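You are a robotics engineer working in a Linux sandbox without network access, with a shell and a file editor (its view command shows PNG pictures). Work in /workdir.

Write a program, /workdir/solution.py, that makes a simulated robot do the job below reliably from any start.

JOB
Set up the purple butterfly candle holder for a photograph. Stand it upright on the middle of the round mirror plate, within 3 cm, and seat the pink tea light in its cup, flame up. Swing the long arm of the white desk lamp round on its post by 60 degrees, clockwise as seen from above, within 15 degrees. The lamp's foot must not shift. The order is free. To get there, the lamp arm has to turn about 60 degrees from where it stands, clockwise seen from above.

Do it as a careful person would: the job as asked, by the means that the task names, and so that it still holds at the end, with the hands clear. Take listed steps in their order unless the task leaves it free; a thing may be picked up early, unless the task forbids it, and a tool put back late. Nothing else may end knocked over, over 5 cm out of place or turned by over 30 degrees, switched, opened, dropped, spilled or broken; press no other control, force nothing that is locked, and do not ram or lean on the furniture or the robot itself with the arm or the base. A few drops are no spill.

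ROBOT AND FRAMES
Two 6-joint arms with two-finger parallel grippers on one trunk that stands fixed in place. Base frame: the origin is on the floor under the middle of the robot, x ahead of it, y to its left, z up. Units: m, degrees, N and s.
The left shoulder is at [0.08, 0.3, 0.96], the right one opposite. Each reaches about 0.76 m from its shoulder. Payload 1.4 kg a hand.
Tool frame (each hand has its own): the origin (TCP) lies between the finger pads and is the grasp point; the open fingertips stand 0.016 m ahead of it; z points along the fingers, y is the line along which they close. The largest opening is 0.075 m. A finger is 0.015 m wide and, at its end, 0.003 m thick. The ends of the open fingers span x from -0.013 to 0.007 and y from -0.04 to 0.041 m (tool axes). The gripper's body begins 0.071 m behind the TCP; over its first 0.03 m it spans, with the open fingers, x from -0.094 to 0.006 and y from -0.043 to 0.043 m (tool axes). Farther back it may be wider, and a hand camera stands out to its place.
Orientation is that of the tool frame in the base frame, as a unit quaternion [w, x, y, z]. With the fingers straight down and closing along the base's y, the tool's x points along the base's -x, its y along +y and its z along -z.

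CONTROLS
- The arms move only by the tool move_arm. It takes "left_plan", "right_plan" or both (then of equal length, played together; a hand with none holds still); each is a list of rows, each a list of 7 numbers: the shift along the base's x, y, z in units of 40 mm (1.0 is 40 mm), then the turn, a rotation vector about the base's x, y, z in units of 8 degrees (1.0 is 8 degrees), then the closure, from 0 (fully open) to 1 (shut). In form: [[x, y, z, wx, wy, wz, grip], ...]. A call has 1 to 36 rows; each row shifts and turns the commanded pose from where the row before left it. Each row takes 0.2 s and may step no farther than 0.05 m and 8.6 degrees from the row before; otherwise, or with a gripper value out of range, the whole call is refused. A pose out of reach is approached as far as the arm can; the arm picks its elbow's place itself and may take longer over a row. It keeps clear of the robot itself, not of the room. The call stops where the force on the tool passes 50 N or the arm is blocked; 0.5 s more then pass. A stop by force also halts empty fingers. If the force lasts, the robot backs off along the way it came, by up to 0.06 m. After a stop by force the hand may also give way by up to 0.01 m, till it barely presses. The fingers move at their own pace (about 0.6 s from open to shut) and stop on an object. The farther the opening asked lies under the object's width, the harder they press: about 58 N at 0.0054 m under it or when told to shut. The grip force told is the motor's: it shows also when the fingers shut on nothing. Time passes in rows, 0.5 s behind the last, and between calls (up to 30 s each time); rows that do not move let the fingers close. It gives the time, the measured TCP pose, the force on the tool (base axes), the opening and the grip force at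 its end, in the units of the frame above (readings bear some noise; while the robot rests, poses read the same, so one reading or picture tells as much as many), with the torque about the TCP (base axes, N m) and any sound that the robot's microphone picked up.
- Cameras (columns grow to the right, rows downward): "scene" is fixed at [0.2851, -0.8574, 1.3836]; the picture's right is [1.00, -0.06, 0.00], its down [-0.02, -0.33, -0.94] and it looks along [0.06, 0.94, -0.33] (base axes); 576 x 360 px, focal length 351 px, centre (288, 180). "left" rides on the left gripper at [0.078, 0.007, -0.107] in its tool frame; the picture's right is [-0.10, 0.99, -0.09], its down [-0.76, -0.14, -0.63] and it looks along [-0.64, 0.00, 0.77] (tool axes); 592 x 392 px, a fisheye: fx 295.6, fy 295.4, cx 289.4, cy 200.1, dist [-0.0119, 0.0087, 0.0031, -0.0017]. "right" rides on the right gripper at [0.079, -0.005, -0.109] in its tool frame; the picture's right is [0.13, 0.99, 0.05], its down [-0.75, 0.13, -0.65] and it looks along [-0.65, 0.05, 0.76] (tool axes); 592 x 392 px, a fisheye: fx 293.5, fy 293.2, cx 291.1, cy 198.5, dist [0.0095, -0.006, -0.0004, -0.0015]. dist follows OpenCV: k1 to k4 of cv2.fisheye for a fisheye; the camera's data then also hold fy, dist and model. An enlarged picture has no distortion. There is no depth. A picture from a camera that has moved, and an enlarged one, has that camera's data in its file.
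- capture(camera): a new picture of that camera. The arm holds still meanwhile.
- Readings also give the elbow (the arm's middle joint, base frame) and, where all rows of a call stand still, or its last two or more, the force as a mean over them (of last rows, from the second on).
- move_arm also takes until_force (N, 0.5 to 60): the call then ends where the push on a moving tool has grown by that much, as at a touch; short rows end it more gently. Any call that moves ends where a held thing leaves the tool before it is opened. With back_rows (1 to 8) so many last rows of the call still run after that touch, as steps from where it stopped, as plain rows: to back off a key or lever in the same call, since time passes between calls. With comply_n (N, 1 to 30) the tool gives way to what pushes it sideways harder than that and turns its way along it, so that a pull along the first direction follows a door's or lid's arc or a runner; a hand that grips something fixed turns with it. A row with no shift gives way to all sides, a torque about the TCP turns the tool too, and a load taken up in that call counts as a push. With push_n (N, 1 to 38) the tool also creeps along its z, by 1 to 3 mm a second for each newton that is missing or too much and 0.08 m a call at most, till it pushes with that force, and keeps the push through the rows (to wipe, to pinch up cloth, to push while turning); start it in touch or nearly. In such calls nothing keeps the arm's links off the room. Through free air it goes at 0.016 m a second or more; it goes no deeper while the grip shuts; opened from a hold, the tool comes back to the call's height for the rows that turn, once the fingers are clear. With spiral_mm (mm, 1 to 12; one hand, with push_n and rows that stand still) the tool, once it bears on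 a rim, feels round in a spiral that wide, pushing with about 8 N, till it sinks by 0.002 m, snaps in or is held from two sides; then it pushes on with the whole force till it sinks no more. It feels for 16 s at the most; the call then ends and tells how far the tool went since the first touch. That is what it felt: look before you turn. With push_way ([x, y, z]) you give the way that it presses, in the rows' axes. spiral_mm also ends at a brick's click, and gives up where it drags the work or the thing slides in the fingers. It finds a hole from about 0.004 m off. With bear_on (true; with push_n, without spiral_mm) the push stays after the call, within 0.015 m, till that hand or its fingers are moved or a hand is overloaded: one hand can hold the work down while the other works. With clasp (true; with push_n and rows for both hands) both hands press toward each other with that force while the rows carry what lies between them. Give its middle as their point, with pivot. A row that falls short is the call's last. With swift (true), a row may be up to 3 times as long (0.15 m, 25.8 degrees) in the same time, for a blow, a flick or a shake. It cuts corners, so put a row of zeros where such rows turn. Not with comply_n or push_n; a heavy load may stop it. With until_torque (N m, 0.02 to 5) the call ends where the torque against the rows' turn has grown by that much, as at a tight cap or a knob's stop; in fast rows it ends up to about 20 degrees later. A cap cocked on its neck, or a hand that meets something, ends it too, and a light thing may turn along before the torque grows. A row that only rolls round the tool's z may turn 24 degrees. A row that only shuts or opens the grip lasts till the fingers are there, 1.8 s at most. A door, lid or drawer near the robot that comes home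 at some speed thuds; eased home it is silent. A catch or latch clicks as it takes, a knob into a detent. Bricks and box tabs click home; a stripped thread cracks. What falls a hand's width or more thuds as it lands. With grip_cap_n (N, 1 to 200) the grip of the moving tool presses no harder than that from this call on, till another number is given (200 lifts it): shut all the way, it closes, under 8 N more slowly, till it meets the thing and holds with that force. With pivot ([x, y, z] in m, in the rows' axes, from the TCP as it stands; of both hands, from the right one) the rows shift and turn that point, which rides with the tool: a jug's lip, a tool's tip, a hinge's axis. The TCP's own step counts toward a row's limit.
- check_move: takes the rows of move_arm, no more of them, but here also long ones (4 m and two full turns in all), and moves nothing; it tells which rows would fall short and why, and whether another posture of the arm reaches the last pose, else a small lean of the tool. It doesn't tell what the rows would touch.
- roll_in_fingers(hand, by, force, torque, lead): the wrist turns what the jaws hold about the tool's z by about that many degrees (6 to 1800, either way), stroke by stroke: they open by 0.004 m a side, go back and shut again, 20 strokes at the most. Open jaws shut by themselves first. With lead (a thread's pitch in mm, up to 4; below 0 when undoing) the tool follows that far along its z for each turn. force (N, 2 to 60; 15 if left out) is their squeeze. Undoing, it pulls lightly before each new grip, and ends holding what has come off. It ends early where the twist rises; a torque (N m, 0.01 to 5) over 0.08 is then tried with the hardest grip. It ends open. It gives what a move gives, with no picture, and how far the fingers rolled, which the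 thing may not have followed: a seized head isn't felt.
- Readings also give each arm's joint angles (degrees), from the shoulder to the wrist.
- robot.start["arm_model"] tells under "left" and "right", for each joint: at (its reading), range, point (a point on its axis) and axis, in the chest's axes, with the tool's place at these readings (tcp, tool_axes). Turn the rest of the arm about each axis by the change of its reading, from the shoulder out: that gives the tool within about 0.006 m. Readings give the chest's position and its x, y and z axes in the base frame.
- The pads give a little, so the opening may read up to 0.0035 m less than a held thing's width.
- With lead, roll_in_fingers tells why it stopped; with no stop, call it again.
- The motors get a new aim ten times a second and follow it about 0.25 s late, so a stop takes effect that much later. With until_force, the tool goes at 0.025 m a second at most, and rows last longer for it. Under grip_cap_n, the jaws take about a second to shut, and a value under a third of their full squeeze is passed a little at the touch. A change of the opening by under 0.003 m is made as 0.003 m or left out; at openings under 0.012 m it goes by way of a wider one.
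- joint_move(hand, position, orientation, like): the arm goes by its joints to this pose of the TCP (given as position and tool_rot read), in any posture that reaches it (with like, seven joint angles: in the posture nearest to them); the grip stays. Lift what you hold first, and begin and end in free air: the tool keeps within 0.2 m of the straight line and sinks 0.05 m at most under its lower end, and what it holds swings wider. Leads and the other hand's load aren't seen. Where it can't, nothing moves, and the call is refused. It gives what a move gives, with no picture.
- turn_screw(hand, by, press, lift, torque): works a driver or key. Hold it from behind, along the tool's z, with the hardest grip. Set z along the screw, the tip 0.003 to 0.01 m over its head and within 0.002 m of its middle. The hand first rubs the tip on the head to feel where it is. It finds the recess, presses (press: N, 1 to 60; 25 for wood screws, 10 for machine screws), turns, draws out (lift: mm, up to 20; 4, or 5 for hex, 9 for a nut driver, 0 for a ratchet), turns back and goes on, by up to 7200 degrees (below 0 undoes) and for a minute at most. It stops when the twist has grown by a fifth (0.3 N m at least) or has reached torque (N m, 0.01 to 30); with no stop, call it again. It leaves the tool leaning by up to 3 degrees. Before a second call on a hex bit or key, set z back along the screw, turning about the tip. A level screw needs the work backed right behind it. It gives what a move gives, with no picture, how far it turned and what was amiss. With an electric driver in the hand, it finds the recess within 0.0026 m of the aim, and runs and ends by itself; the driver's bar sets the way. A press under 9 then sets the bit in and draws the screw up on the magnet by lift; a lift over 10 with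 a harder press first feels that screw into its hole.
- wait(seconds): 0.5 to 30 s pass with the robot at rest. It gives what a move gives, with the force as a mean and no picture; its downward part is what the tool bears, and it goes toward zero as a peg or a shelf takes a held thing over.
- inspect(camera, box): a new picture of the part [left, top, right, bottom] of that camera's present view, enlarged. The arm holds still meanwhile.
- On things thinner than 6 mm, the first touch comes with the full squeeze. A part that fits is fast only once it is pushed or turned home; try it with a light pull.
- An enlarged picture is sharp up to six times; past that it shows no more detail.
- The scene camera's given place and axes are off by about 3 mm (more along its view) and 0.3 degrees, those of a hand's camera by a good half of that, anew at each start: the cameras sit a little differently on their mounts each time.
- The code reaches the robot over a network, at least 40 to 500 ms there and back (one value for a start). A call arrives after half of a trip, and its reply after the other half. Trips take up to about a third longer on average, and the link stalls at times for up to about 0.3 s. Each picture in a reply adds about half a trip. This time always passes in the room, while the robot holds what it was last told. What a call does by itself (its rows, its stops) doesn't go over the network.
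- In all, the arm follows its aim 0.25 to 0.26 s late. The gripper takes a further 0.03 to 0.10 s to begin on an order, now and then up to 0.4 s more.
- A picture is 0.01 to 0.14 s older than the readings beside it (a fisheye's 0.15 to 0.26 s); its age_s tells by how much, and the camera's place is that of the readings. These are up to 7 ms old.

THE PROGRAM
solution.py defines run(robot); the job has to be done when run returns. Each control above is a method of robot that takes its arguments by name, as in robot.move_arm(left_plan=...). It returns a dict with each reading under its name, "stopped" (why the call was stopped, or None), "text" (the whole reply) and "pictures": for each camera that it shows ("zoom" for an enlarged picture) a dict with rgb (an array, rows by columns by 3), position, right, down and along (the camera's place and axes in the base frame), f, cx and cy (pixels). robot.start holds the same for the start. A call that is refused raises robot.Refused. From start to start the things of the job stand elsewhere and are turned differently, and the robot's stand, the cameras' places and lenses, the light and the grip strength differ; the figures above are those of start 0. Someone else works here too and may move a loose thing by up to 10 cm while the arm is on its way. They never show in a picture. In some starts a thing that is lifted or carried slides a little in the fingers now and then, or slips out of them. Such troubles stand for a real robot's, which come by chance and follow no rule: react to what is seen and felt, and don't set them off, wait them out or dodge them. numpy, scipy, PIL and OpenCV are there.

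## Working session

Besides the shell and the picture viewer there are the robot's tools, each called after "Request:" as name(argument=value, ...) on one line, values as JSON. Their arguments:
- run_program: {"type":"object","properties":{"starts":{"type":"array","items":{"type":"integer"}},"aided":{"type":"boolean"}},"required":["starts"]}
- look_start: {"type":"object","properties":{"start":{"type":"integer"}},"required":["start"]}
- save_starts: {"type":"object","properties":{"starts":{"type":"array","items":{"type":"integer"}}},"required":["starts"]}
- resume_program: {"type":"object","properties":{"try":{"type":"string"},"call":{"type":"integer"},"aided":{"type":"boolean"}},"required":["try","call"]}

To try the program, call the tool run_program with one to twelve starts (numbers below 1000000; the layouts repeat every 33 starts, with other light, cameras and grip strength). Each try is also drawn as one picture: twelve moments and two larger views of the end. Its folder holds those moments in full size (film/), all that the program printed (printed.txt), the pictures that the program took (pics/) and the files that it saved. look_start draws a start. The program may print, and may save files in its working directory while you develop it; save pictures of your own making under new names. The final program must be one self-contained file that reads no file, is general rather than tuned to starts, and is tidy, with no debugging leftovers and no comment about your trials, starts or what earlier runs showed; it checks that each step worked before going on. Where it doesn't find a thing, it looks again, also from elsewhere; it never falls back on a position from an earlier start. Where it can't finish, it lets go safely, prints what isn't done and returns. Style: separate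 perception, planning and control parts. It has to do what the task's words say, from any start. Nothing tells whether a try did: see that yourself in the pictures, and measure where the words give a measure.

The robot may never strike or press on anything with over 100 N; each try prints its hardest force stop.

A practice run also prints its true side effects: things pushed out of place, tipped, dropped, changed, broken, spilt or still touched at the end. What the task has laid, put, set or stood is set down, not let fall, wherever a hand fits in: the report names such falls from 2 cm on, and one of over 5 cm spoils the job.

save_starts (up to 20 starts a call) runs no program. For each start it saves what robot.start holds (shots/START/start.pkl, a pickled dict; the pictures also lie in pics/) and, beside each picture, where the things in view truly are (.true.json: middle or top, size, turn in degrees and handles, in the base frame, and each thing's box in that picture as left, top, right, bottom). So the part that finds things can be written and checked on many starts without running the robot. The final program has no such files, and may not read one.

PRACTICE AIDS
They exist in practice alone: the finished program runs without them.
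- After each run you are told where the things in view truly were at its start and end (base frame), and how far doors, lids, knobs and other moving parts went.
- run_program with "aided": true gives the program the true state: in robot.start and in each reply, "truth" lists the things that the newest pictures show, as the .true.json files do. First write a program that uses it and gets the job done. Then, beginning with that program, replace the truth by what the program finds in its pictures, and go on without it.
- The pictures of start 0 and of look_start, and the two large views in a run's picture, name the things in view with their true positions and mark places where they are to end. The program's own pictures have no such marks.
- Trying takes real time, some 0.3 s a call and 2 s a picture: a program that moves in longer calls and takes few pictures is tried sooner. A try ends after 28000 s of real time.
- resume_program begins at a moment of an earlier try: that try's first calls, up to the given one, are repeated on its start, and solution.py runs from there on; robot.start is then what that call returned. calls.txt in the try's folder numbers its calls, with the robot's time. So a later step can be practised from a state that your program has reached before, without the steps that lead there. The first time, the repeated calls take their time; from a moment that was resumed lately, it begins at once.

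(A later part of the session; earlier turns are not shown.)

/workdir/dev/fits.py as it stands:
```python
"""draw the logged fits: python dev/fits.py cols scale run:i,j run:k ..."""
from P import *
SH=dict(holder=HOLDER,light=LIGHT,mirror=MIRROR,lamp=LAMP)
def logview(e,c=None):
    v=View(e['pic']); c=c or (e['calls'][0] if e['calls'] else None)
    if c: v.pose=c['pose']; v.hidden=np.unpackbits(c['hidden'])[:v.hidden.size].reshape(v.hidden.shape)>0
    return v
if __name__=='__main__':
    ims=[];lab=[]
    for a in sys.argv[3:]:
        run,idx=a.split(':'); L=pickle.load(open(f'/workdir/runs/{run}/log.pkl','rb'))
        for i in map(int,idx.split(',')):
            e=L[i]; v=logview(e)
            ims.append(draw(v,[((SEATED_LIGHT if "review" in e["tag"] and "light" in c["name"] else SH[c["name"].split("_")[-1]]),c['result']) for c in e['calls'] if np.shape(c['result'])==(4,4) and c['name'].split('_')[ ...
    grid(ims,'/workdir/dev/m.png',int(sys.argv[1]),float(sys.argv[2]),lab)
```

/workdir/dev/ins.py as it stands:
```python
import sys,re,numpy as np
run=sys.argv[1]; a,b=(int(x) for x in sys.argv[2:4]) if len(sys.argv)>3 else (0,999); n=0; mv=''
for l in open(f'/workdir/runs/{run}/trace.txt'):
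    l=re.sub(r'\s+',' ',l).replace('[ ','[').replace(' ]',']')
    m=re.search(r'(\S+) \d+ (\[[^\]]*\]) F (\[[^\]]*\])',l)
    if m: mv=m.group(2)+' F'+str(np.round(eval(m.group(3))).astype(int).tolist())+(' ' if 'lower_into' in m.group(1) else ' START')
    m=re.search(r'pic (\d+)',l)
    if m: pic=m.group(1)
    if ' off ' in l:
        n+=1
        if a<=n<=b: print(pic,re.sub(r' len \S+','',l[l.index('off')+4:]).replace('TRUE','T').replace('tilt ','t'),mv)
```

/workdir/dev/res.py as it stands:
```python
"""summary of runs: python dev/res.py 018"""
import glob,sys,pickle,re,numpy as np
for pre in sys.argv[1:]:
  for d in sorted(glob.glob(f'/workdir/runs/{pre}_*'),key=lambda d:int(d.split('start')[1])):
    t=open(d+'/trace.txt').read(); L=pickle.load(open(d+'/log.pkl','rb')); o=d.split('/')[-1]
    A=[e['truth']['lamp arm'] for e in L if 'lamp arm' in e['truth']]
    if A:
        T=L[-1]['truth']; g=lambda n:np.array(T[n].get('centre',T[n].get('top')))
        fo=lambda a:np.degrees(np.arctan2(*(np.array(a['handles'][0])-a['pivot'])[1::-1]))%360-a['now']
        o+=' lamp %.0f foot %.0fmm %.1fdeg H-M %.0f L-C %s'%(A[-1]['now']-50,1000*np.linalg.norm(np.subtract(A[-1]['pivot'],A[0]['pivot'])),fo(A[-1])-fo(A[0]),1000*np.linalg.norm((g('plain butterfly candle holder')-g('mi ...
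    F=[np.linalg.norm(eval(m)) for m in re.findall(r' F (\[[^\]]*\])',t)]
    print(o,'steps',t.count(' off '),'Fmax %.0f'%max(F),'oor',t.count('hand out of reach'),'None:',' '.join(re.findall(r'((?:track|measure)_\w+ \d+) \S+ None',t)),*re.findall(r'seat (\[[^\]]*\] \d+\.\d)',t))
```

Request:
run_program(starts=[143,167,195,168,194,197,166,186], aided=false)

```text
start 143: the program ran to its end; ended at 185 s after 101 calls; force stops 0; side effects: none; picture: runs/026_start143/film.png
truly, at the start (base frame, m): plain butterfly candle holder middle [0.309, -0.166, 0.813], turned -75.0 degrees; mirror candle plate top [0.224, 0.031, 0.762], turned 144.0 degrees; pink battery tea light middle [0.198, 0.205, 0.778], turned -119.0 degrees; plain holder cup top [0.317, -0.163, 0.763], turned -67.0 degrees; lamp arm middle [0.654, -0.173, 1.171], turned to 50.0 degrees (shut -60.0, open 60.0); hot glue stick middle [0.482, 0.299, 0.763], turned 143.0 degrees; hot glue stick middle [0.466, 0.247, 0.764], turned 114.0 degrees; glue gun charger middle [0.508, -0.164, 0.77], turned -43.0 degrees; glue gun charger cord middle [0.606, -0.248, 0.768]; hot glue stick middle [0.389, -0.078, 0.765], turned -63.0 degrees; hot glue stick middle [0.4, -0.075, 0.765], turned -63.0 degrees; glue stick tray middle [0.4, -0.073, 0.769], turned -63.0 degrees; hot glue stick middle [0.412, -0.071, 0.765], turned -63.0 degrees; silicone glue mat middle [0.511, 0.107, 0.76], turned -72.0 degrees; glue gun switch middle [0.496, 0.059, 0.892], slid to 0.0 (shut 0.0, open 0.007); hot glue stick middle [0.478, 0.051, 0.872], turned 26.0 degrees
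truly, at the end (base frame, m): plain butterfly candle holder middle [0.217, 0.028, 0.816], turned -91.0 degrees; mirror candle plate top [0.224, 0.031, 0.762], turned 144.0 degrees; pink battery tea light middle [0.226, 0.029, 0.785], turned -118.0 degrees; plain holder cup top [0.225, 0.028, 0.766], turned -83.0 degrees; lamp arm middle [0.647, 0.048, 1.171], turned to -9.3 degrees (shut -60.0, open 60.0); hot glue stick middle [0.466, 0.247, 0.764], turned 114.0 degrees; hot glue stick middle [0.482, 0.299, 0.763], turned 143.0 degrees; hot glue stick middle [0.389, -0.078, 0.765], turned -63.0 degrees; hot glue stick middle [0.4, -0.075, 0.765], turned -63.0 degrees; glue stick tray middle [0.4, -0.073, 0.769], turned -63.0 degrees; mirror candle plate middle [0.224, 0.031, 0.761], turned 144.0 degrees; glue gun charger middle [0.508, -0.164, 0.77], turned -43.0 degrees; hot glue stick middle [0.412, -0.071, 0.765], turned -63.0 degrees; hot glue stick middle [0.478, 0.051, 0.872], turned 26.0 degrees; jewelled butterfly candle holder middle [0.557, 0.476, 0.778], turned 143.0 degrees; four-stone rhinestone strip middle [0.518, 0.543, 0.761], turned 103.0 degrees
truly, parts that move: lamp arm turns from -60 (shut) to 60 (open) degrees: 50 at the start, -9.3 to 50 on the way, -9.3 at the end; glue gun switch slides from 0 (shut) to 7 (open) mm: 0 at the start, 0 to 0 on the way, 0 at the end; glue gun trigger slides from 0 (shut) to 8 (open) mm: -0 at the start, -0 to -0 on the way, -0 at the end; spray paint button slides from 0 (shut) to 2 (open) mm: -0 at the start, -0 to -0 on the way, -0 at the end
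All done.

start 167: the program ran to its end; ended at 196 s after 105 calls; force stops 0; side effects: none; picture: runs/026_start167/film.png
truly, at the start (base frame, m): plain butterfly candle holder middle [0.356, -0.243, 0.815], turned -99.0 degrees; mirror candle plate top [0.388, 0.13, 0.764], turned 161.0 degrees; pink battery tea light middle [0.437, 0.251, 0.78], turned -93.0 degrees; plain holder cup top [0.364, -0.245, 0.765], turned -91.0 degrees; lamp arm middle [0.749, -0.121, 1.173], turned to 50.0 degrees (shut -60.0, open 60.0); mirror candle plate middle [0.388, 0.13, 0.763], turned 161.0 degrees; hot glue stick middle [0.577, 0.316, 0.766], turned 116.0 degrees; hot glue stick middle [0.612, 0.146, 0.874], turned 19.0 degrees; glue gun switch middle [0.631, 0.153, 0.894], slid to 0.0 (shut 0.0, open 0.007); hot glue stick middle [0.65, 0.312, 0.766], turned 82.0 degrees; cordless glue gun middle [0.667, 0.165, 0.827], turned 19.0 degrees; glue gun trigger middle [0.649, 0.159, 0.839], slid to -0.0 (shut 0.0, open 0.008); silicone glue mat middle [0.652, 0.198, 0.762], turned -79.0 degrees; hot glue stick middle [0.495, 0.008, 0.767], turned -136.0 degrees; hot glue stick middle [0.508, -0.011, 0.767], turned -136.0 degrees; hot glue stick middle [0.501, -0.001, 0.767], turned -136.0 degrees
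truly, at the end (base frame, m): plain butterfly candle holder middle [0.386, 0.132, 0.818], turned -145.0 degrees; mirror candle plate top [0.388, 0.13, 0.764], turned 161.0 degrees; pink battery tea light middle [0.391, 0.126, 0.787], turned -159.0 degrees; plain holder cup top [0.391, 0.125, 0.768], turned -137.0 degrees; lamp arm middle [0.75, 0.102, 1.173], turned to -9.8 degrees (shut -60.0, open 60.0); mirror candle plate middle [0.388, 0.13, 0.763], turned 161.0 degrees; hot glue stick middle [0.577, 0.316, 0.766], turned 116.0 degrees; hot glue stick middle [0.612, 0.146, 0.874], turned 19.0 degrees; glue gun switch middle [0.631, 0.153, 0.894], slid to 0.0 (shut 0.0, open 0.007)
truly, parts that move: lamp arm turns from -60 (shut) to 60 (open) degrees: 50 at the start, -9.8 to 50 on the way, -9.8 at the end; glue gun switch slides from 0 (shut) to 7 (open) mm: 0 at the start, 0 to 0 on the way, 0 at the end; glue gun trigger slides from 0 (shut) to 8 (open) mm: -0 at the start, -0 to -0 on the way, -0 at the end
All done.

start 195: the program ran to its end; ended at 229 s after 127 calls; force stops 0; side effects: none; picture: runs/026_start195/film.png
truly, at the start (base frame, m): plain butterfly candle holder middle [0.417, -0.25, 0.823], turned -92.0 degrees; mirror candle plate top [0.382, 0.08, 0.773], turned -91.0 degrees; pink battery tea light middle [0.317, 0.243, 0.788], turned -62.0 degrees; plain holder cup top [0.425, -0.25, 0.774], turned -84.0 degrees; lamp arm middle [0.712, -0.124, 1.181], turned to 50.0 degrees (shut -60.0, open 60.0); hot glue stick middle [0.511, 0.308, 0.774], turned 158.0 degrees; hot glue stick middle [0.569, 0.344, 0.773], turned 173.0 degrees; hot glue stick middle [0.547, 0.126, 0.882], turned -1.0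 degrees; glue gun switch middle [0.567, 0.126, 0.903], slid to 0.0 (shut 0.0, open 0.007); mirror candle plate middle [0.382, 0.08, 0.771], turned -91.0 degrees; cordless glue gun middle [0.605, 0.125, 0.835], turned -1.0 degrees; glue gun trigger middle [0.586, 0.126, 0.847], slid to -0.0 (shut 0.0, open 0.008); hot glue stick middle [0.487, -0.083, 0.775], turned -91.0 degrees; hot glue stick middle [0.498, -0.085, 0.775], turned -91.0 degrees; glue stick tray middle [0.499, -0.083, 0.778], turned -91.0 degrees; hot glue stick middle [0.51, -0.087, 0.775], turned -91.0 degrees
truly, at the end (base frame, m): plain butterfly candle holder middle [0.38, 0.08, 0.826], turned -156.0 degrees; mirror candle plate top [0.382, 0.08, 0.773], turned -91.0 degrees; pink battery tea light middle [0.382, 0.074, 0.795], turned -121.0 degrees; plain holder cup top [0.383, 0.073, 0.777], turned -148.0 degrees; lamp arm middle [0.714, 0.098, 1.181], turned to -9.5 degrees (shut -60.0, open 60.0); hot glue stick middle [0.511, 0.308, 0.774], turned 158.0 degrees; mirror candle plate middle [0.382, 0.08, 0.771], turned -91.0 degrees; hot glue stick middle [0.547, 0.126, 0.882], turned -1.0 degrees; glue gun switch middle [0.567, 0.126, 0.903], slid to 0.0 (shut 0.0, open 0.007); hot glue stick middle [0.569, 0.344, 0.773], turned 173.0 degrees; hot glue stick middle [0.487, -0.083, 0.775], turned -91.0 degrees; hot glue stick middle [0.498, -0.085, 0.775], turned -91.0 degrees; glue stick tray middle [0.499, -0.083, 0.778], turned -91.0 degrees; glue gun trigger middle [0.586, 0.126, 0.847], slid to -0.0 (shut 0.0, open 0.008); cordless glue gun middle [0.605, 0.125, 0.835], turned -1.0 degrees; hot glue stick middle [0.51, -0.087, 0.775], turned -91.0 degrees
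truly, parts that move: lamp arm turns from -60 (shut) to 60 (open) degrees: 50 at the start, -9.5 to 50 on the way, -9.5 at the end; glue gun switch slides from 0 (shut) to 7 (open) mm: 0 at the start, 0 to 0 on the way, 0 at the end; glue gun trigger slides from 0 (shut) to 8 (open) mm: -0 at the start, -0 to -0 on the way, -0 at the end
All done.

start 168: the program ran to its end; ended at 159 s after 96 calls; force stops 0; side effects: none; picture: runs/026_start168/film.png
truly, at the start (base frame, m): plain butterfly candle holder middle [0.46, 0.102, 0.815], turned -58.0 degrees; mirror candle plate top [0.29, 0.302, 0.764], turned -119.0 degrees; pink battery tea light middle [0.212, 0.389, 0.78], turned -99.0 degrees; plain holder cup top [0.467, 0.107, 0.765], turned -50.0 degrees; lamp arm middle [0.666, 0.385, 1.173], turned to 50.0 degrees (shut -60.0, open 60.0); hot glue stick middle [0.426, 0.268, 0.767], turned -61.0 degrees; glue stick tray middle [0.437, 0.274, 0.77], turned -61.0 degrees; hot glue stick middle [0.438, 0.272, 0.767], turned -61.0 degrees; hot glue stick middle [0.45, 0.276, 0.767], turned -61.0 degrees; hot glue stick middle [0.391, 0.463, 0.874], turned 67.0 degrees; mirror candle plate middle [0.29, 0.302, 0.763], turned -119.0 degrees; glue gun charger middle [0.531, 0.294, 0.772], turned -35.0 degrees; glue gun switch middle [0.399, 0.482, 0.894], slid to 0.0 (shut 0.0, open 0.007); cordless glue gun middle [0.414, 0.517, 0.827], turned 67.0 degrees; silicone glue mat middle [0.379, 0.527, 0.762], turned -31.0 degrees; glue gun charger cord middle [0.667, 0.27, 0.77]
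truly, at the end (base frame, m): plain butterfly candle holder middle [0.281, 0.298, 0.818], turned 1.0 degrees; mirror candle plate top [0.29, 0.301, 0.764], turned -119.0 degrees; pink battery tea light middle [0.282, 0.306, 0.787], turned -3.0 degrees; plain holder cup top [0.281, 0.306, 0.768], turned 9.0 degrees; lamp arm middle [0.506, 0.546, 1.173], turned to -10.9 degrees (shut -60.0, open 60.0); hot glue stick middle [0.391, 0.463, 0.874], turned 67.0 degrees; glue gun switch middle [0.399, 0.482, 0.894], slid to 0.0 (shut 0.0, open 0.007); mirror candle plate middle [0.29, 0.301, 0.763], turned -119.0 degrees; cordless glue gun middle [0.414, 0.517, 0.827], turned 67.0 degrees; hot glue stick middle [0.426, 0.268, 0.767], turned -61.0 degrees; glue stick tray middle [0.437, 0.274, 0.77], turned -61.0 degrees; hot glue stick middle [0.438, 0.272, 0.767], turned -61.0 degrees; hot glue stick middle [0.45, 0.276, 0.767], turned -61.0 degrees; silicone glue mat middle [0.379, 0.527, 0.762], turned -31.0 degrees; hot glue stick middle [0.209, 0.586, 0.765], turned 168.0 degrees; glue gun charger middle [0.531, 0.294, 0.772], turned -35.0 degrees
truly, parts that move: lamp arm turns from -60 (shut) to 60 (open) degrees: 50 at the start, -10.9 to 50 on the way, -10.9 at the end; glue gun switch slides from 0 (shut) to 7 (open) mm: 0 at the start, 0 to 0 on the way, 0 at the end; glue gun trigger slides from 0 (shut) to 8 (open) mm: -0 at the start, -0 to -0 on the way, -0 at the end
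All done.

start 194: the program ran to its end; ended at 322 s after 158 calls; force stops 0; side effects: none; picture: runs/026_start194/film.png
truly, at the start (base frame, m): plain butterfly candle holder middle [0.49, -0.262, 0.817], turned -109.0 degrees; mirror candle plate top [0.361, 0.065, 0.766], turned -14.0 degrees; pink battery tea light middle [0.295, 0.237, 0.782], turned -77.0 degrees; plain holder cup top [0.497, -0.265, 0.767], turned -101.0 degrees; lamp arm middle [0.748, -0.15, 1.175], turned to 50.0 degrees (shut -60.0, open 60.0); hot glue stick middle [0.506, 0.268, 0.767], turned 72.0 degrees; hot glue stick middle [0.52, 0.169, 0.876], turned -32.0 degrees; hot glue stick middle [0.552, 0.303, 0.767], turned 89.0 degrees; glue gun switch middle [0.537, 0.158, 0.896], slid to 0.0 (shut 0.0, open 0.007); cordless glue gun middle [0.569, 0.138, 0.828], turned -32.0 degrees; glue gun trigger middle [0.553, 0.148, 0.841], slid to -0.0 (shut 0.0, open 0.008); silicone glue mat middle [0.585, 0.17, 0.764], turned -130.0 degrees; mirror candle plate middle [0.361, 0.065, 0.765], turned -14.0 degrees; hot glue stick middle [0.509, -0.068, 0.768], turned -87.0 degrees; hot glue stick middle [0.522, -0.069, 0.768], turned -87.0 degrees; glue stick tray middle [0.523, -0.067, 0.771], turned -87.0 degrees
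truly, at the end (base frame, m): plain butterfly candle holder middle [0.348, 0.065, 0.82], turned 3.0 degrees; mirror candle plate top [0.361, 0.065, 0.766], turned -14.0 degrees; pink battery tea light middle [0.348, 0.073, 0.789], turned 7.0 degrees; plain holder cup top [0.347, 0.073, 0.77], turned 11.0 degrees; lamp arm middle [0.732, 0.075, 1.175], turned to -10.2 degrees (shut -60.0, open 60.0); hot glue stick middle [0.52, 0.169, 0.876], turned -32.0 degrees; hot glue stick middle [0.506, 0.268, 0.767], turned 72.0 degrees; glue gun switch middle [0.537, 0.158, 0.896], slid to 0.0 (shut 0.0, open 0.007); mirror candle plate middle [0.361, 0.065, 0.765], turned -14.0 degrees; hot glue stick middle [0.552, 0.303, 0.767], turned 89.0 degrees; cordless glue gun middle [0.569, 0.138, 0.828], turned -32.0 degrees; glue gun trigger middle [0.553, 0.148, 0.841], slid to -0.0 (shut 0.0, open 0.008)
truly, parts that move: lamp arm turns from -60 (shut) to 60 (open) degrees: 50 at the start, -10.2 to 50 on the way, -10.2 at the end; glue gun switch slides from 0 (shut) to 7 (open) mm: 0 at the start, 0 to 0 on the way, 0 at the end; glue gun trigger slides from 0 (shut) to 8 (open) mm: -0 at the start, -0 to -0 on the way, -0 at the end; spray paint button slides from 0 (shut) to 2 (open) mm: -0 at the start, -0 to -0 on the way, -0 at the end; spray bottle trigger turns from 0 (shut) to 20 (open) degrees: -0 at the start, -0 to -0 on the way, -0 at the end
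Setback: the lamp's head isn't where it was expected.
Setback: the lamp's head isn't where it was expected.
Setback: the lamp's head is out of reach.
Setback: the holder isn't where it was.
All done.

start 197: the program ran to its end; ended at 262 s after 142 calls; force stops 0; side effects: none; picture: runs/026_start197/film.png
truly, at the start (base frame, m): plain butterfly candle holder middle [0.248, -0.172, 0.809], turned -102.0 degrees; mirror candle plate top [0.32, -0.01, 0.759], turned -93.0 degrees; pink battery tea light middle [0.369, 0.156, 0.774], turned 7.0 degrees; plain holder cup top [0.255, -0.174, 0.76], turned -94.0 degrees; lamp arm middle [0.682, -0.067, 1.168], turned to 50.0 degrees (shut -60.0, open 60.0); hot glue stick middle [0.467, 0.169, 0.869], turned 26.0 degrees; glue gun switch middle [0.485, 0.178, 0.889], slid to 0.0 (shut 0.0, open 0.007); hot glue stick middle [0.429, 0.388, 0.759], turned 173.0 degrees; glue gun trigger middle [0.502, 0.187, 0.834], slid to -0.0 (shut 0.0, open 0.008); cordless glue gun middle [0.519, 0.195, 0.821], turned 26.0 degrees; hot glue stick middle [0.441, 0.403, 0.759], turned 173.0 degrees; silicone glue mat middle [0.5, 0.226, 0.757], turned -72.0 degrees; hot glue stick middle [0.463, -0.031, 0.761], turned -98.0 degrees; hot glue stick middle [0.452, -0.027, 0.761], turned -98.0 degrees; hot glue stick middle [0.44, -0.024, 0.761], turned -98.0 degrees; glue stick tray middle [0.453, -0.025, 0.764], turned -98.0 degrees
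truly, at the end (base frame, m): plain butterfly candle holder middle [0.32, -0.012, 0.812], turned -61.0 degrees; mirror candle plate top [0.32, -0.01, 0.759], turned -93.0 degrees; pink battery tea light middle [0.327, -0.009, 0.781], turned 87.0 degrees; plain holder cup top [0.327, -0.008, 0.763], turned -53.0 degrees; lamp arm middle [0.65, 0.154, 1.168], turned to -9.9 degrees (shut -60.0, open 60.0); hot glue stick middle [0.429, 0.388, 0.759], turned 173.0 degrees; hot glue stick middle [0.467, 0.169, 0.869], turned 26.0 degrees; glue gun switch middle [0.485, 0.178, 0.889], slid to 0.0 (shut 0.0, open 0.007); hot glue stick middle [0.441, 0.403, 0.759], turned 173.0 degrees; cordless glue gun middle [0.519, 0.195, 0.821], turned 26.0 degrees; silicone glue mat middle [0.5, 0.226, 0.757], turned -72.0 degrees; mirror candle plate middle [0.32, -0.01, 0.757], turned -93.0 degrees; jewelled butterfly candle holder middle [0.504, 0.571, 0.774], turned 135.0 degrees; hot glue stick middle [0.44, -0.024, 0.761], turned -98.0 degrees; hot glue stick middle [0.452, -0.027, 0.761], turned -98.0 degrees; glue stick tray middle [0.453, -0.025, 0.764], turned -98.0 degrees
truly, parts that move: lamp arm turns from -60 (shut) to 60 (open) degrees: 50 at the start, -9.9 to 50 on the way, -9.9 at the end; glue gun switch slides from 0 (shut) to 7 (open) mm: 0 at the start, 0 to 0 on the way, 0 at the end; glue gun trigger slides from 0 (shut) to 8 (open) mm: -0 at the start, -0 to -0 on the way, -0 at the end
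Setback: the light isn't where it was.
All done.

start 166: the program ran to its end; ended at 224 s after 138 calls; force stops 0; side effects: none; picture: runs/026_start166/film.png
truly, at the start (base frame, m): plain butterfly candle holder middle [0.374, -0.095, 0.818], turned -76.0 degrees; mirror candle plate top [0.334, 0.031, 0.767], turned -31.0 degrees; pink battery tea light middle [0.372, 0.256, 0.783], turned 102.0 degrees; plain holder cup top [0.382, -0.093, 0.768], turned -68.0 degrees; lamp arm middle [0.69, -0.082, 1.176], turned to 50.0 degrees (shut -60.0, open 60.0); hot glue stick middle [0.431, 0.352, 0.769], turned 118.0 degrees; hot glue stick middle [0.468, 0.165, 0.877], turned 5.0 degrees; glue gun trigger middle [0.508, 0.168, 0.842], slid to -0.0 (shut 0.0, open 0.008); cordless glue gun middle [0.526, 0.169, 0.83], turned 5.0 degrees; hot glue stick middle [0.503, 0.405, 0.768], turned 120.0 degrees; silicone glue mat middle [0.52, 0.205, 0.765], turned -93.0 degrees; mirror candle plate middle [0.334, 0.031, 0.766], turned -31.0 degrees; glue gun charger cord middle [0.635, -0.16, 0.773]; hot glue stick middle [0.445, -0.02, 0.77], turned -73.0 degrees; hot glue stick middle [0.457, -0.019, 0.77], turned -73.0 degrees; glue stick tray middle [0.458, -0.017, 0.773], turned -73.0 degrees
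truly, at the end (base frame, m): plain butterfly candle holder middle [0.324, 0.039, 0.821], turned -89.0 degrees; mirror candle plate top [0.334, 0.031, 0.767], turned -31.0 degrees; pink battery tea light middle [0.331, 0.038, 0.79], turned 87.0 degrees; plain holder cup top [0.332, 0.039, 0.771], turned -81.0 degrees; lamp arm middle [0.664, 0.141, 1.176], turned to -10.2 degrees (shut -60.0, open 60.0); hot glue stick middle [0.431, 0.352, 0.769], turned 118.0 degrees; hot glue stick middle [0.468, 0.165, 0.877], turned 5.0 degrees; glue gun switch middle [0.488, 0.166, 0.897], slid to 0.0 (shut 0.0, open 0.007); glue gun trigger middle [0.508, 0.168, 0.842], slid to -0.0 (shut 0.0, open 0.008); cordless glue gun middle [0.526, 0.169, 0.83], turned 5.0 degrees; hot glue stick middle [0.503, 0.405, 0.768], turned 120.0 degrees; silicone glue mat middle [0.52, 0.205, 0.765], turned -93.0 degrees; mirror candle plate middle [0.334, 0.031, 0.766], turned -31.0 degrees; hot glue stick middle [0.445, -0.02, 0.77], turned -73.0 degrees; jewelled butterfly candle holder middle [0.545, 0.556, 0.783], turned 151.0 degrees
truly, parts that move: lamp arm turns from -60 (shut) to 60 (open) degrees: 50 at the start, -10.2 to 50 on the way, -10.2 at the end; glue gun trigger slides from 0 (shut) to 8 (open) mm: -0 at the start, -0 to -0 on the way, -0 at the end; glue gun switch slides from 0 (shut) to 7 (open) mm: 0 at the start, 0 to 0 on the way, 0 at the end
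All done.

start 186: the program ran to its end; ended at 324 s after 206 calls; force stops 0; side effects: none; picture: runs/026_start186/film.png
truly, at the start (base frame, m): plain butterfly candle holder middle [0.362, -0.256, 0.814], turned -104.0 degrees; mirror candle plate top [0.332, -0.015, 0.764], turned 116.0 degrees; pink battery tea light middle [0.375, 0.322, 0.779], turned 33.0 degrees; plain holder cup top [0.37, -0.257, 0.765], turned -96.0 degrees; lamp arm middle [0.718, -0.093, 1.173], turned to 50.0 degrees (shut -60.0, open 60.0); hot glue stick middle [0.493, 0.38, 0.764], turned -176.0 degrees; hot glue stick middle [0.533, 0.305, 0.766], turned 88.0 degrees; hot glue stick middle [0.515, 0.124, 0.874], turned 21.0 degrees; glue gun switch middle [0.534, 0.132, 0.894], slid to 0.0 (shut 0.0, open 0.007); glue gun trigger middle [0.552, 0.139, 0.839], slid to -0.0 (shut 0.0, open 0.008); cordless glue gun middle [0.569, 0.145, 0.826], turned 21.0 degrees; silicone glue mat middle [0.553, 0.178, 0.762], turned -76.0 degrees; hot glue stick middle [0.463, -0.067, 0.766], turned -76.0 degrees; hot glue stick middle [0.475, -0.066, 0.766], turned -76.0 degrees; glue stick tray middle [0.475, -0.064, 0.77], turned -76.0 degrees; hot glue stick middle [0.486, -0.065, 0.766], turned -76.0 degrees
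truly, at the end (base frame, m): plain butterfly candle holder middle [0.332, -0.015, 0.817], turned -89.0 degrees; mirror candle plate top [0.332, -0.015, 0.764], turned 116.0 degrees; pink battery tea light middle [0.341, -0.016, 0.786], turned 26.0 degrees; plain holder cup top [0.34, -0.015, 0.768], turned -81.0 degrees; lamp arm middle [0.686, 0.126, 1.173], turned to -9.5 degrees (shut -60.0, open 60.0); hot glue stick middle [0.493, 0.38, 0.764], turned -176.0 degrees; hot glue stick middle [0.515, 0.124, 0.874], turned 21.0 degrees; hot glue stick middle [0.533, 0.305, 0.766], turned 88.0 degrees; glue gun switch middle [0.534, 0.132, 0.894], slid to 0.0 (shut 0.0, open 0.007); mirror candle plate middle [0.332, -0.015, 0.762], turned 116.0 degrees; hot glue stick middle [0.463, -0.067, 0.766], turned -76.0 degrees; glue gun trigger middle [0.552, 0.139, 0.839], slid to -0.0 (shut 0.0, open 0.008); cordless glue gun middle [0.569, 0.145, 0.826], turned 21.0 degrees; hot glue stick middle [0.475, -0.066, 0.766], turned -76.0 degrees; glue stick tray middle [0.475, -0.064, 0.77], turned -76.0 degrees; hot glue stick middle [0.486, -0.065, 0.766], turned -76.0 degrees
truly, parts that move: lamp arm turns from -60 (shut) to 60 (open) degrees: 50 at the start, -9.5 to 50 on the way, -9.5 at the end; glue gun switch slides from 0 (shut) to 7 (open) mm: 0 at the start, 0 to 0 on the way, 0 at the end; glue gun trigger slides from 0 (shut) to 8 (open) mm: -0 at the start, -0 to -0 on the way, -0 at the end
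All done.
```

```bash
cd /workdir && python dev/res.py 026; python dev/tr.py 026_start194 0 200 | grep -E "lamp|sweep|PRINT" | cut -c1-150; echo; python dev/tr.py 026_start186 100 400 | grep -E "track_holder|_mirror|seated|let_go|PRINT [SA]|plan_holder" | cut -c1-110
```

```text
026_start143 steps 7 Fmax 8 oor 0 None: 
026_start166 steps 21 Fmax 13 oor 0 None: 
026_start167 steps 7 Fmax 11 oor 1 None: 
026_start168 steps 9 Fmax 15 oor 0 None: 
026_start186 steps 39 Fmax 10 oor 0 None: 
026_start194 steps 12 Fmax 10 oor 1 None: track_lamp 6 track_lamp 10 track_holder 27
026_start195 steps 17 Fmax 9 oor 1 None: 
026_start197 steps 8 Fmax 10 oor 0 None: track_light 23
 10 spot_lamp 4 0.5s [992. -64. 758.5] yaw 0.0 tilt 0.0
 10 measure_lamp 5 6.2s [948.9 -32.9 772.5] yaw -136.1 tilt 0.2 sup 0.81 len 1.66
 10 plan_sweep Sweep(arm='right', base=array([0.06, -0.3 , 0.96]), lean=-105, skew=10, angle=(-37.213893633751745))
 20 #11 l attempt>push_lamp>park>station>travel 12 [235.3 343. 1000.3] w75
 21 #12 r attempt>push_lamp>set_opening 3 [253.5 -167. 1004.5] w75
 27 #13 r attempt>push_lamp>travel 31 [652.4 -323.9 1164.9] w75
 27 track_lamp 6 2.4s None
 27 PRINT Setback: the lamp's head isn't where it was expected.
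 44 #19 l attempt>find_lamp>park>station>travel 12 [240.3 339.5 1000.3] w75
 47 #20 r attempt>find_lamp>station>travel 12 [335.8 -279.8 1107.4] w75
 47 spot_lamp 9 1.1s [944. -22. 759.4] yaw 0.0 tilt 0.0
 47 measure_lamp 9 7.7s [990.6 -1.1 737.] yaw -168.2 tilt 2.9 sup 0.64 len 1.30
 47 plan_sweep Sweep(arm='right', base=array([0.06, -0.3 , 0.96]), lean=-90, skew=0, angle=(-9.303473408437936))
 53 #22 r attempt>push_lamp>set_opening 3 [335.8 -279.8 1107.4] w75
 58 #23 r attempt>push_lamp>travel 21 [578.1 -87.5 1117.7] w75
 58 track_lamp 10 3.7s None
 58 PRINT Setback: the lamp's head isn't where it was expected.
 73 #29 r attempt>find_lamp>park>station>travel 12 [238.1 -343.3 1001.5] w75
 76 #30 l attempt>find_lamp>station>travel 13 [342.5 279.6 1104.5] w75
 76 spot_lamp 13 1.5s [914. -16. 759.2] yaw 0.0 tilt 0.0
 76 measure_lamp 13 8.2s [915.6 -16. 755.9] yaw 128.5 tilt 1.1 sup 0.66 len 1.36
 76 plan_sweep None
 76 PRINT Setback: the lamp's head is out of reach.
 88 spot_lamp 16 0.6s [986. -64. 759.4] yaw 0.0 tilt 0.0
 88 measure_lamp 17 3.4s [943.6 -28.3 775.2] yaw -146.4 tilt 0.2 sup 0.87 len 1.79
 88 plan_sweep Sweep(arm='right', base=array([0.06, -0.3 , 0.96]), lean=-90, skew=0, angle=(-37.213893633751745))
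 98 #38 l attempt>push_lamp>park>station>travel 12 [236.9 340.1 999.] w75
 99 #39 r attempt>push_lamp>set_opening 3 [245. -170.1 1001.2] w75
 105 #40 r attempt>push_lamp>travel 27 [596.1 -256.8 1155.3] w75
 105 track_lamp 18 0.9s [931.6 -23.4 754.8] yaw -146.2 tilt 1.1 sup 0.85 len 1.08
 107 #42 r attempt>push_lamp>settle 4 [619.2 -240.6 1141.1] w75
 109 #43 r attempt>push_lamp>settle 6 [674.4 -202.7 1145.4] w75
 116 #44 r attempt>push_lamp 31 [621. -11.1 1140.8] w75
 117 #45 r attempt>push_lamp 2 [619.5 -13. 1125.4] w75
 119 #46 r attempt>push_lamp 8 [521.2 -11.1 1130.] w75
 119 track_lamp 19 1.9s [932.3 -20.1 754.1] yaw 179.5 tilt 1.3 sup 0.84 len 1.11
 127 #48 r attempt>push_lamp>park>station>travel 31 [238.4 -342.6 1008.4] w75
 127 PRINT lamp missing -25.645932730158734
 127 plan_sweep Sweep(arm='left', base=array([0.06, 0.3 , 0.96]), lean=-90, skew=0, angle=(-27.669088786411642))
 128 #49 l attempt>push_lamp>set_opening 3 [236.9 340. 999.] w75
 135 #50 l attempt>push_lamp>travel 31 [518.3 -19.1 1129.3] w75
 135 track_lamp 20 1.2s [934.5 -19. 756.1] yaw 179.4 tilt 1.6 sup 0.92 len 1.22
 137 #52 l attempt>push_lamp>settle 4 [557.4 -22.7 1138.] F[-7.2, 6.8, -3.1] w75
 138 #53 l attempt>push_lamp>settle>trim>nudge 2 [561.1 -20.2 1139.9] w75
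 139 #54 l attempt>push_lamp>settle>trim>nudge 2 [561. -19.4 1135.1] w75
 141 #55 l attempt>push_lamp>settle 6 [625.3 -20. 1130.7] w75
 148 #56 l attempt>push_lamp 31 [667.3 125.5 1132.2] w75
 149 #57 l attempt>push_lamp 2 [667.7 122.5 1129.1] w75
 151 #58 l attempt>push_lamp 8 [580.1 164.5 1129.4] w75
 151 track_lamp 21 1.6s [937. -16. 754.7] yaw 153.9 tilt 1.2 sup 0.94 len 1.24
 158 #60 l attempt>push_lamp>park>station>travel 28 [235.8 342. 1004.9] w75
 158 PRINT lamp missing -0.09810307400869078

 110 track_holder 12 0.1s [356.4 -259.6 757.8] yaw -14.2 tilt 1.0 sup 0.92 len 0.54
 117 track_holder 13 0.1s [348.8 -260.5 757.1] yaw -14.6 tilt 0.7 sup 0.84 len 0.51
 128 track_holder 14 0.1s [347.7 -260.2 791.3] yaw -14.8 tilt 1.4 sup 0.73 len 0.46
 134 track_holder 15 0.1s [327.1 -7.2 798.] yaw 74.4 tilt 1.4 sup 0.73 len 0.46
 135 find_mirror 16 0.6s [318.2 -15.5 758.6] yaw -0.0 tilt 0.9 sup 0.93 len 0.27
 143 #59 r attempt>holding>let_go>set_opening 3 [322.4 2.1 781.2] w57
 146 track_holder 18 0.1s [318.7 -17.3 765.9] yaw 76.1 tilt 1.1 sup 0.84 len 0.50
 146 find_mirror 19 0.5s [321.5 -15.7 762.8] yaw 0.0 tilt 1.1 sup 0.97 len 0.35
 146 is_seated 20 0.0s False
 188 track_holder 29 0.1s [329. -22.4 770.5] yaw 75.1 tilt 1.2 sup 0.80 len 0.53
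 244 track_holder 62 0.1s [286.6 2.9 769.1] yaw 77.8 tilt 0.9 sup 0.82 len 0.56
 264 #171 l attempt>holding>let_go>set_opening 3 [292. 15.7 796.6] w52
 267 track_holder 73 0.1s [276.6 10.4 768.9] yaw 71.3 tilt 3.4 sup 0.84 len 0.49
 267 find_mirror 74 0.6s [332.4 -18.4 761.7] yaw -0.0 tilt 2.4 sup 0.94 len 0.28
 267 is_seated 75 0.0s True
 267 plan_holder right lean 12 yaws 71 0 hover 0 cost 0.9 goal [331.2 -19.5 764.8] yaw 0.0 tilt 0.0
 281 find_mirror 76 0.6s [325.7 -18.2 762.4] yaw 0.0 tilt 1.4 sup 0.96 len 0.28
 281 plan_holder right lean 12 yaws 71 0 hover 0 cost 0.9 goal [325.9 -18.3 765.6] yaw 0.0 tilt 0.0
 285 track_holder 78 0.1s [269.3 11. 767.4] yaw 72.8 tilt 3.8 sup 0.83 len 0.47
 291 track_holder 79 0.1s [267. 7.7 765.3] yaw 72.8 tilt 3.2 sup 0.77 len 0.45
 301 track_holder 80 0.1s [268.6 8.2 799.7] yaw 71.6 tilt 0.9 sup 0.70 len 0.42
 305 track_holder 81 0.1s [325.6 -17.5 799.3] yaw 0.3 tilt 0.8 sup 0.73 len 0.45
 308 find_mirror 82 0.5s None
 308 track_mirror 82 0.0s [326. -23.6 761.4] yaw 0.1 tilt 2.4 sup 0.86 len 0.25
 313 #200 r attempt>holding>let_go>set_opening 3 [334.3 -5.4 788.5] w57
 316 track_holder 84 0.1s [325.1 -19.9 767.] yaw -0.6 tilt 1.1 sup 0.84 len 0.50
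 316 find_mirror 85 0.6s [325.5 -19.9 762.8] yaw -0.0 tilt 1.4 sup 0.92 len 0.33
 316 is_seated 86 0.0s True
 324 PRINT All done.
```

```bash
cd /workdir && python dev/ins.py 026_start186 0 100 | cut -c1-110; cd dev && python fits.py 3 0.9 026_start194:5,17,9,13,6,10
```

```text
30 [-0.2 0.2 15.] free 7.6 slid 0.7 sup 0.67  [332.2 -8.8 821.1] F[-4, 4, 0] START
31 [1.3 -3.1 11.9] free 7.6 slid 0.4 sup 0.69  [334.1 -11.7 818.4] F[1, -1, 1] 
32 [-2. 0.4 6.4] free 7.6 slid 0.3 sup 0.67  [330.9 -8.2 812.4] F[-2, 1, 1] 
33 [-0.5 -1.7 2.3] free 7.6 slid 0.5 sup 0.60  [333. -9.3 808.3] F[0, 1, 1] 
34 [-2.5 0.4 -0.5] free 7.6 slid 0.2 sup 0.62  [331.3 -6.9 805.5] F[0, -2, 0] 
35 [-0.7 0.8 -0.5] free 7.6 slid 0.4 sup 0.62  [333.3 -6.6 805.5] F[-2, 0, 0] 
36 [0.1 -0.2 -0.4] free 7.6 slid 0.6 sup 0.65  [334.1 -7.3 805.7] F[-3, 1, 1] 
37 [2.6 -2.2 -1.] free 7.6 slid 0.3 sup 0.64  [336. -9.4 804.7] F[1, 0, 0] 
38 [2.1 -1.6 -1.7] free 7.6 slid 0.3 sup 0.60  [334.2 -7.6 804.2] F[-1, 0, 2] 
39 [2. -1.6 -1.5] free 7.6 slid 0.3 sup 0.61  [333.5 -8.1 804.4] F[2, -2, 0] 
40 [1.7 -1.4 -1.3] free 7.6 slid 0.2 sup 0.61  [331.5 -6.8 804.7] F[0, 0, 1] 
41 [1.5 -1.3 -1.6] free 7.6 slid 0.5 sup 0.61  [330.3 -5.7 804.5] F[1, -1, 1] 
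42 [1.7 -1.2 -1.3] free 7.6 slid 0.3 sup 0.64  [328.7 -4.9 804.9] F[2, 0, 1] 
43 [1.7 -1.5 -0.9] free 7.6 slid 0.3 sup 0.65  [327.1 -3.7 805.1] F[0, 1, 2] 
44 [1.7 -1.1 -0.9] free 7.6 slid 0.3 sup 0.63  [325.8 -2.3 805.2] F[-2, 0, 1] 
45 [2.1 -1.1 -1.2] free 7.6 slid 0.1 sup 0.61  [324.9 -1.7 805.1] F[-2, 0, 1] 
46 [1.7 -1.4 -0.8] free 7.6 slid 0.5 sup 0.64  [324. -1.8 805.4] F[2, -2, 1] 
47 [2. -1. -0.7] free 7.6 slid 0.1 sup 0.64  [322.4 -0.4 805.7] F[2, -2, 3] 
48 [2. -1. -0.6] free 7.6 slid 0.1 sup 0.65  [321. 0.2 805.6] F[1, -1, 2] 
49 [3. -1.6 -0.4] free 7.6 slid 0.9 sup 0.63  [318.9 1.3 806.] F[-2, 1, 1] 
50 [1.8 -1.1 -0.2] free 7.6 slid 0.3 sup 0.61  [316.8 2. 806.3] F[3, -2, 2] 
51 [1.9 -1.4 -0.4] free 7.6 slid 0.6 sup 0.65  [314.5 3.3 806.5] F[2, 0, 0] 
52 [2. -1. -0.4] free 7.6 slid 0.2 sup 0.67  [313. 4.9 806.7] F[3, -1, 2] 
53 [1.8 -0.9 -0.3] free 7.6 slid 0.3 sup 0.63  [310.8 6.5 807.] F[1, 0, 3] 
54 [1.8 -0.8 0.5] free 7.6 slid 0.3 sup 0.65  [308.4 7.8 807.5] F[1, 1, 3] 
55 [1.7 -0.8 0.3] free 7.6 slid 0.4 sup 0.65  [306.4 8.7 807.7] F[2, -1, 2] 
56 [1.7 -0.8 0.2] free 7.6 slid 0.5 sup 0.66  [306. 8.9 807.7] F[4, -1, 2] 
57 [1.9 -0.5 0.8] free 7.6 slid 0.4 sup 0.66  [303.6 10.8 808.] F[1, -1, 2] 
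58 [2. -0.7 1.] free 7.6 slid 0.2 sup 0.64  [303. 11.1 808.] F[3, -2, 3] 
59 [2.2 -0.5 1.7] free 7.6 slid 0.2 sup 0.61  [299.2 12.6 808.7] F[2, -1, 1] 
63 [1.2 4.6 18.1] free 7.6 slid 0.1 sup 0.79  [290.8 20. 824.1] F[-3, 4, 0] START
64 [3.2 -3.1 17.] free 7.6 slid 0.1 sup 0.73  [292.8 13. 822.4] F[1, 0, 1] 
65 [-1.8 1.2 11.2] free 7.6 slid 0.5 sup 0.73  [288.2 17.1 816.7] F[0, 0, 2] 
66 [0.2 -0.7 6.2] free 7.6 slid 0.2 sup 0.67  [289.8 15.4 811.4] F[1, 0, 1] 
67 [0.4 -1.5 3.2] free 7.6 slid 0.5 sup 0.64  [290. 15.4 808.5] F[0, 1, 1] 
68 [-0.2 -0.7 2.6] free 7.6 slid 0.1 sup 0.62  [289.6 16. 807.2] F[0, 0, 1] 
69 [-2. 0.8 -2.4] free 7.6 slid 1.2 sup 0.62  [287.9 17.8 802.7] F[1, 0, 2] 
70 [-0. -0.4 -5.4] free 7.6 slid 0.3 sup 0.62  [290. 17. 799.4] F[0, -1, 0] 
71 [1.4 -0.8 -7.4] free 7.6 slid 0.2 sup 0.63  [291. 16.6 797.1] F[1, -1, 2] 
```

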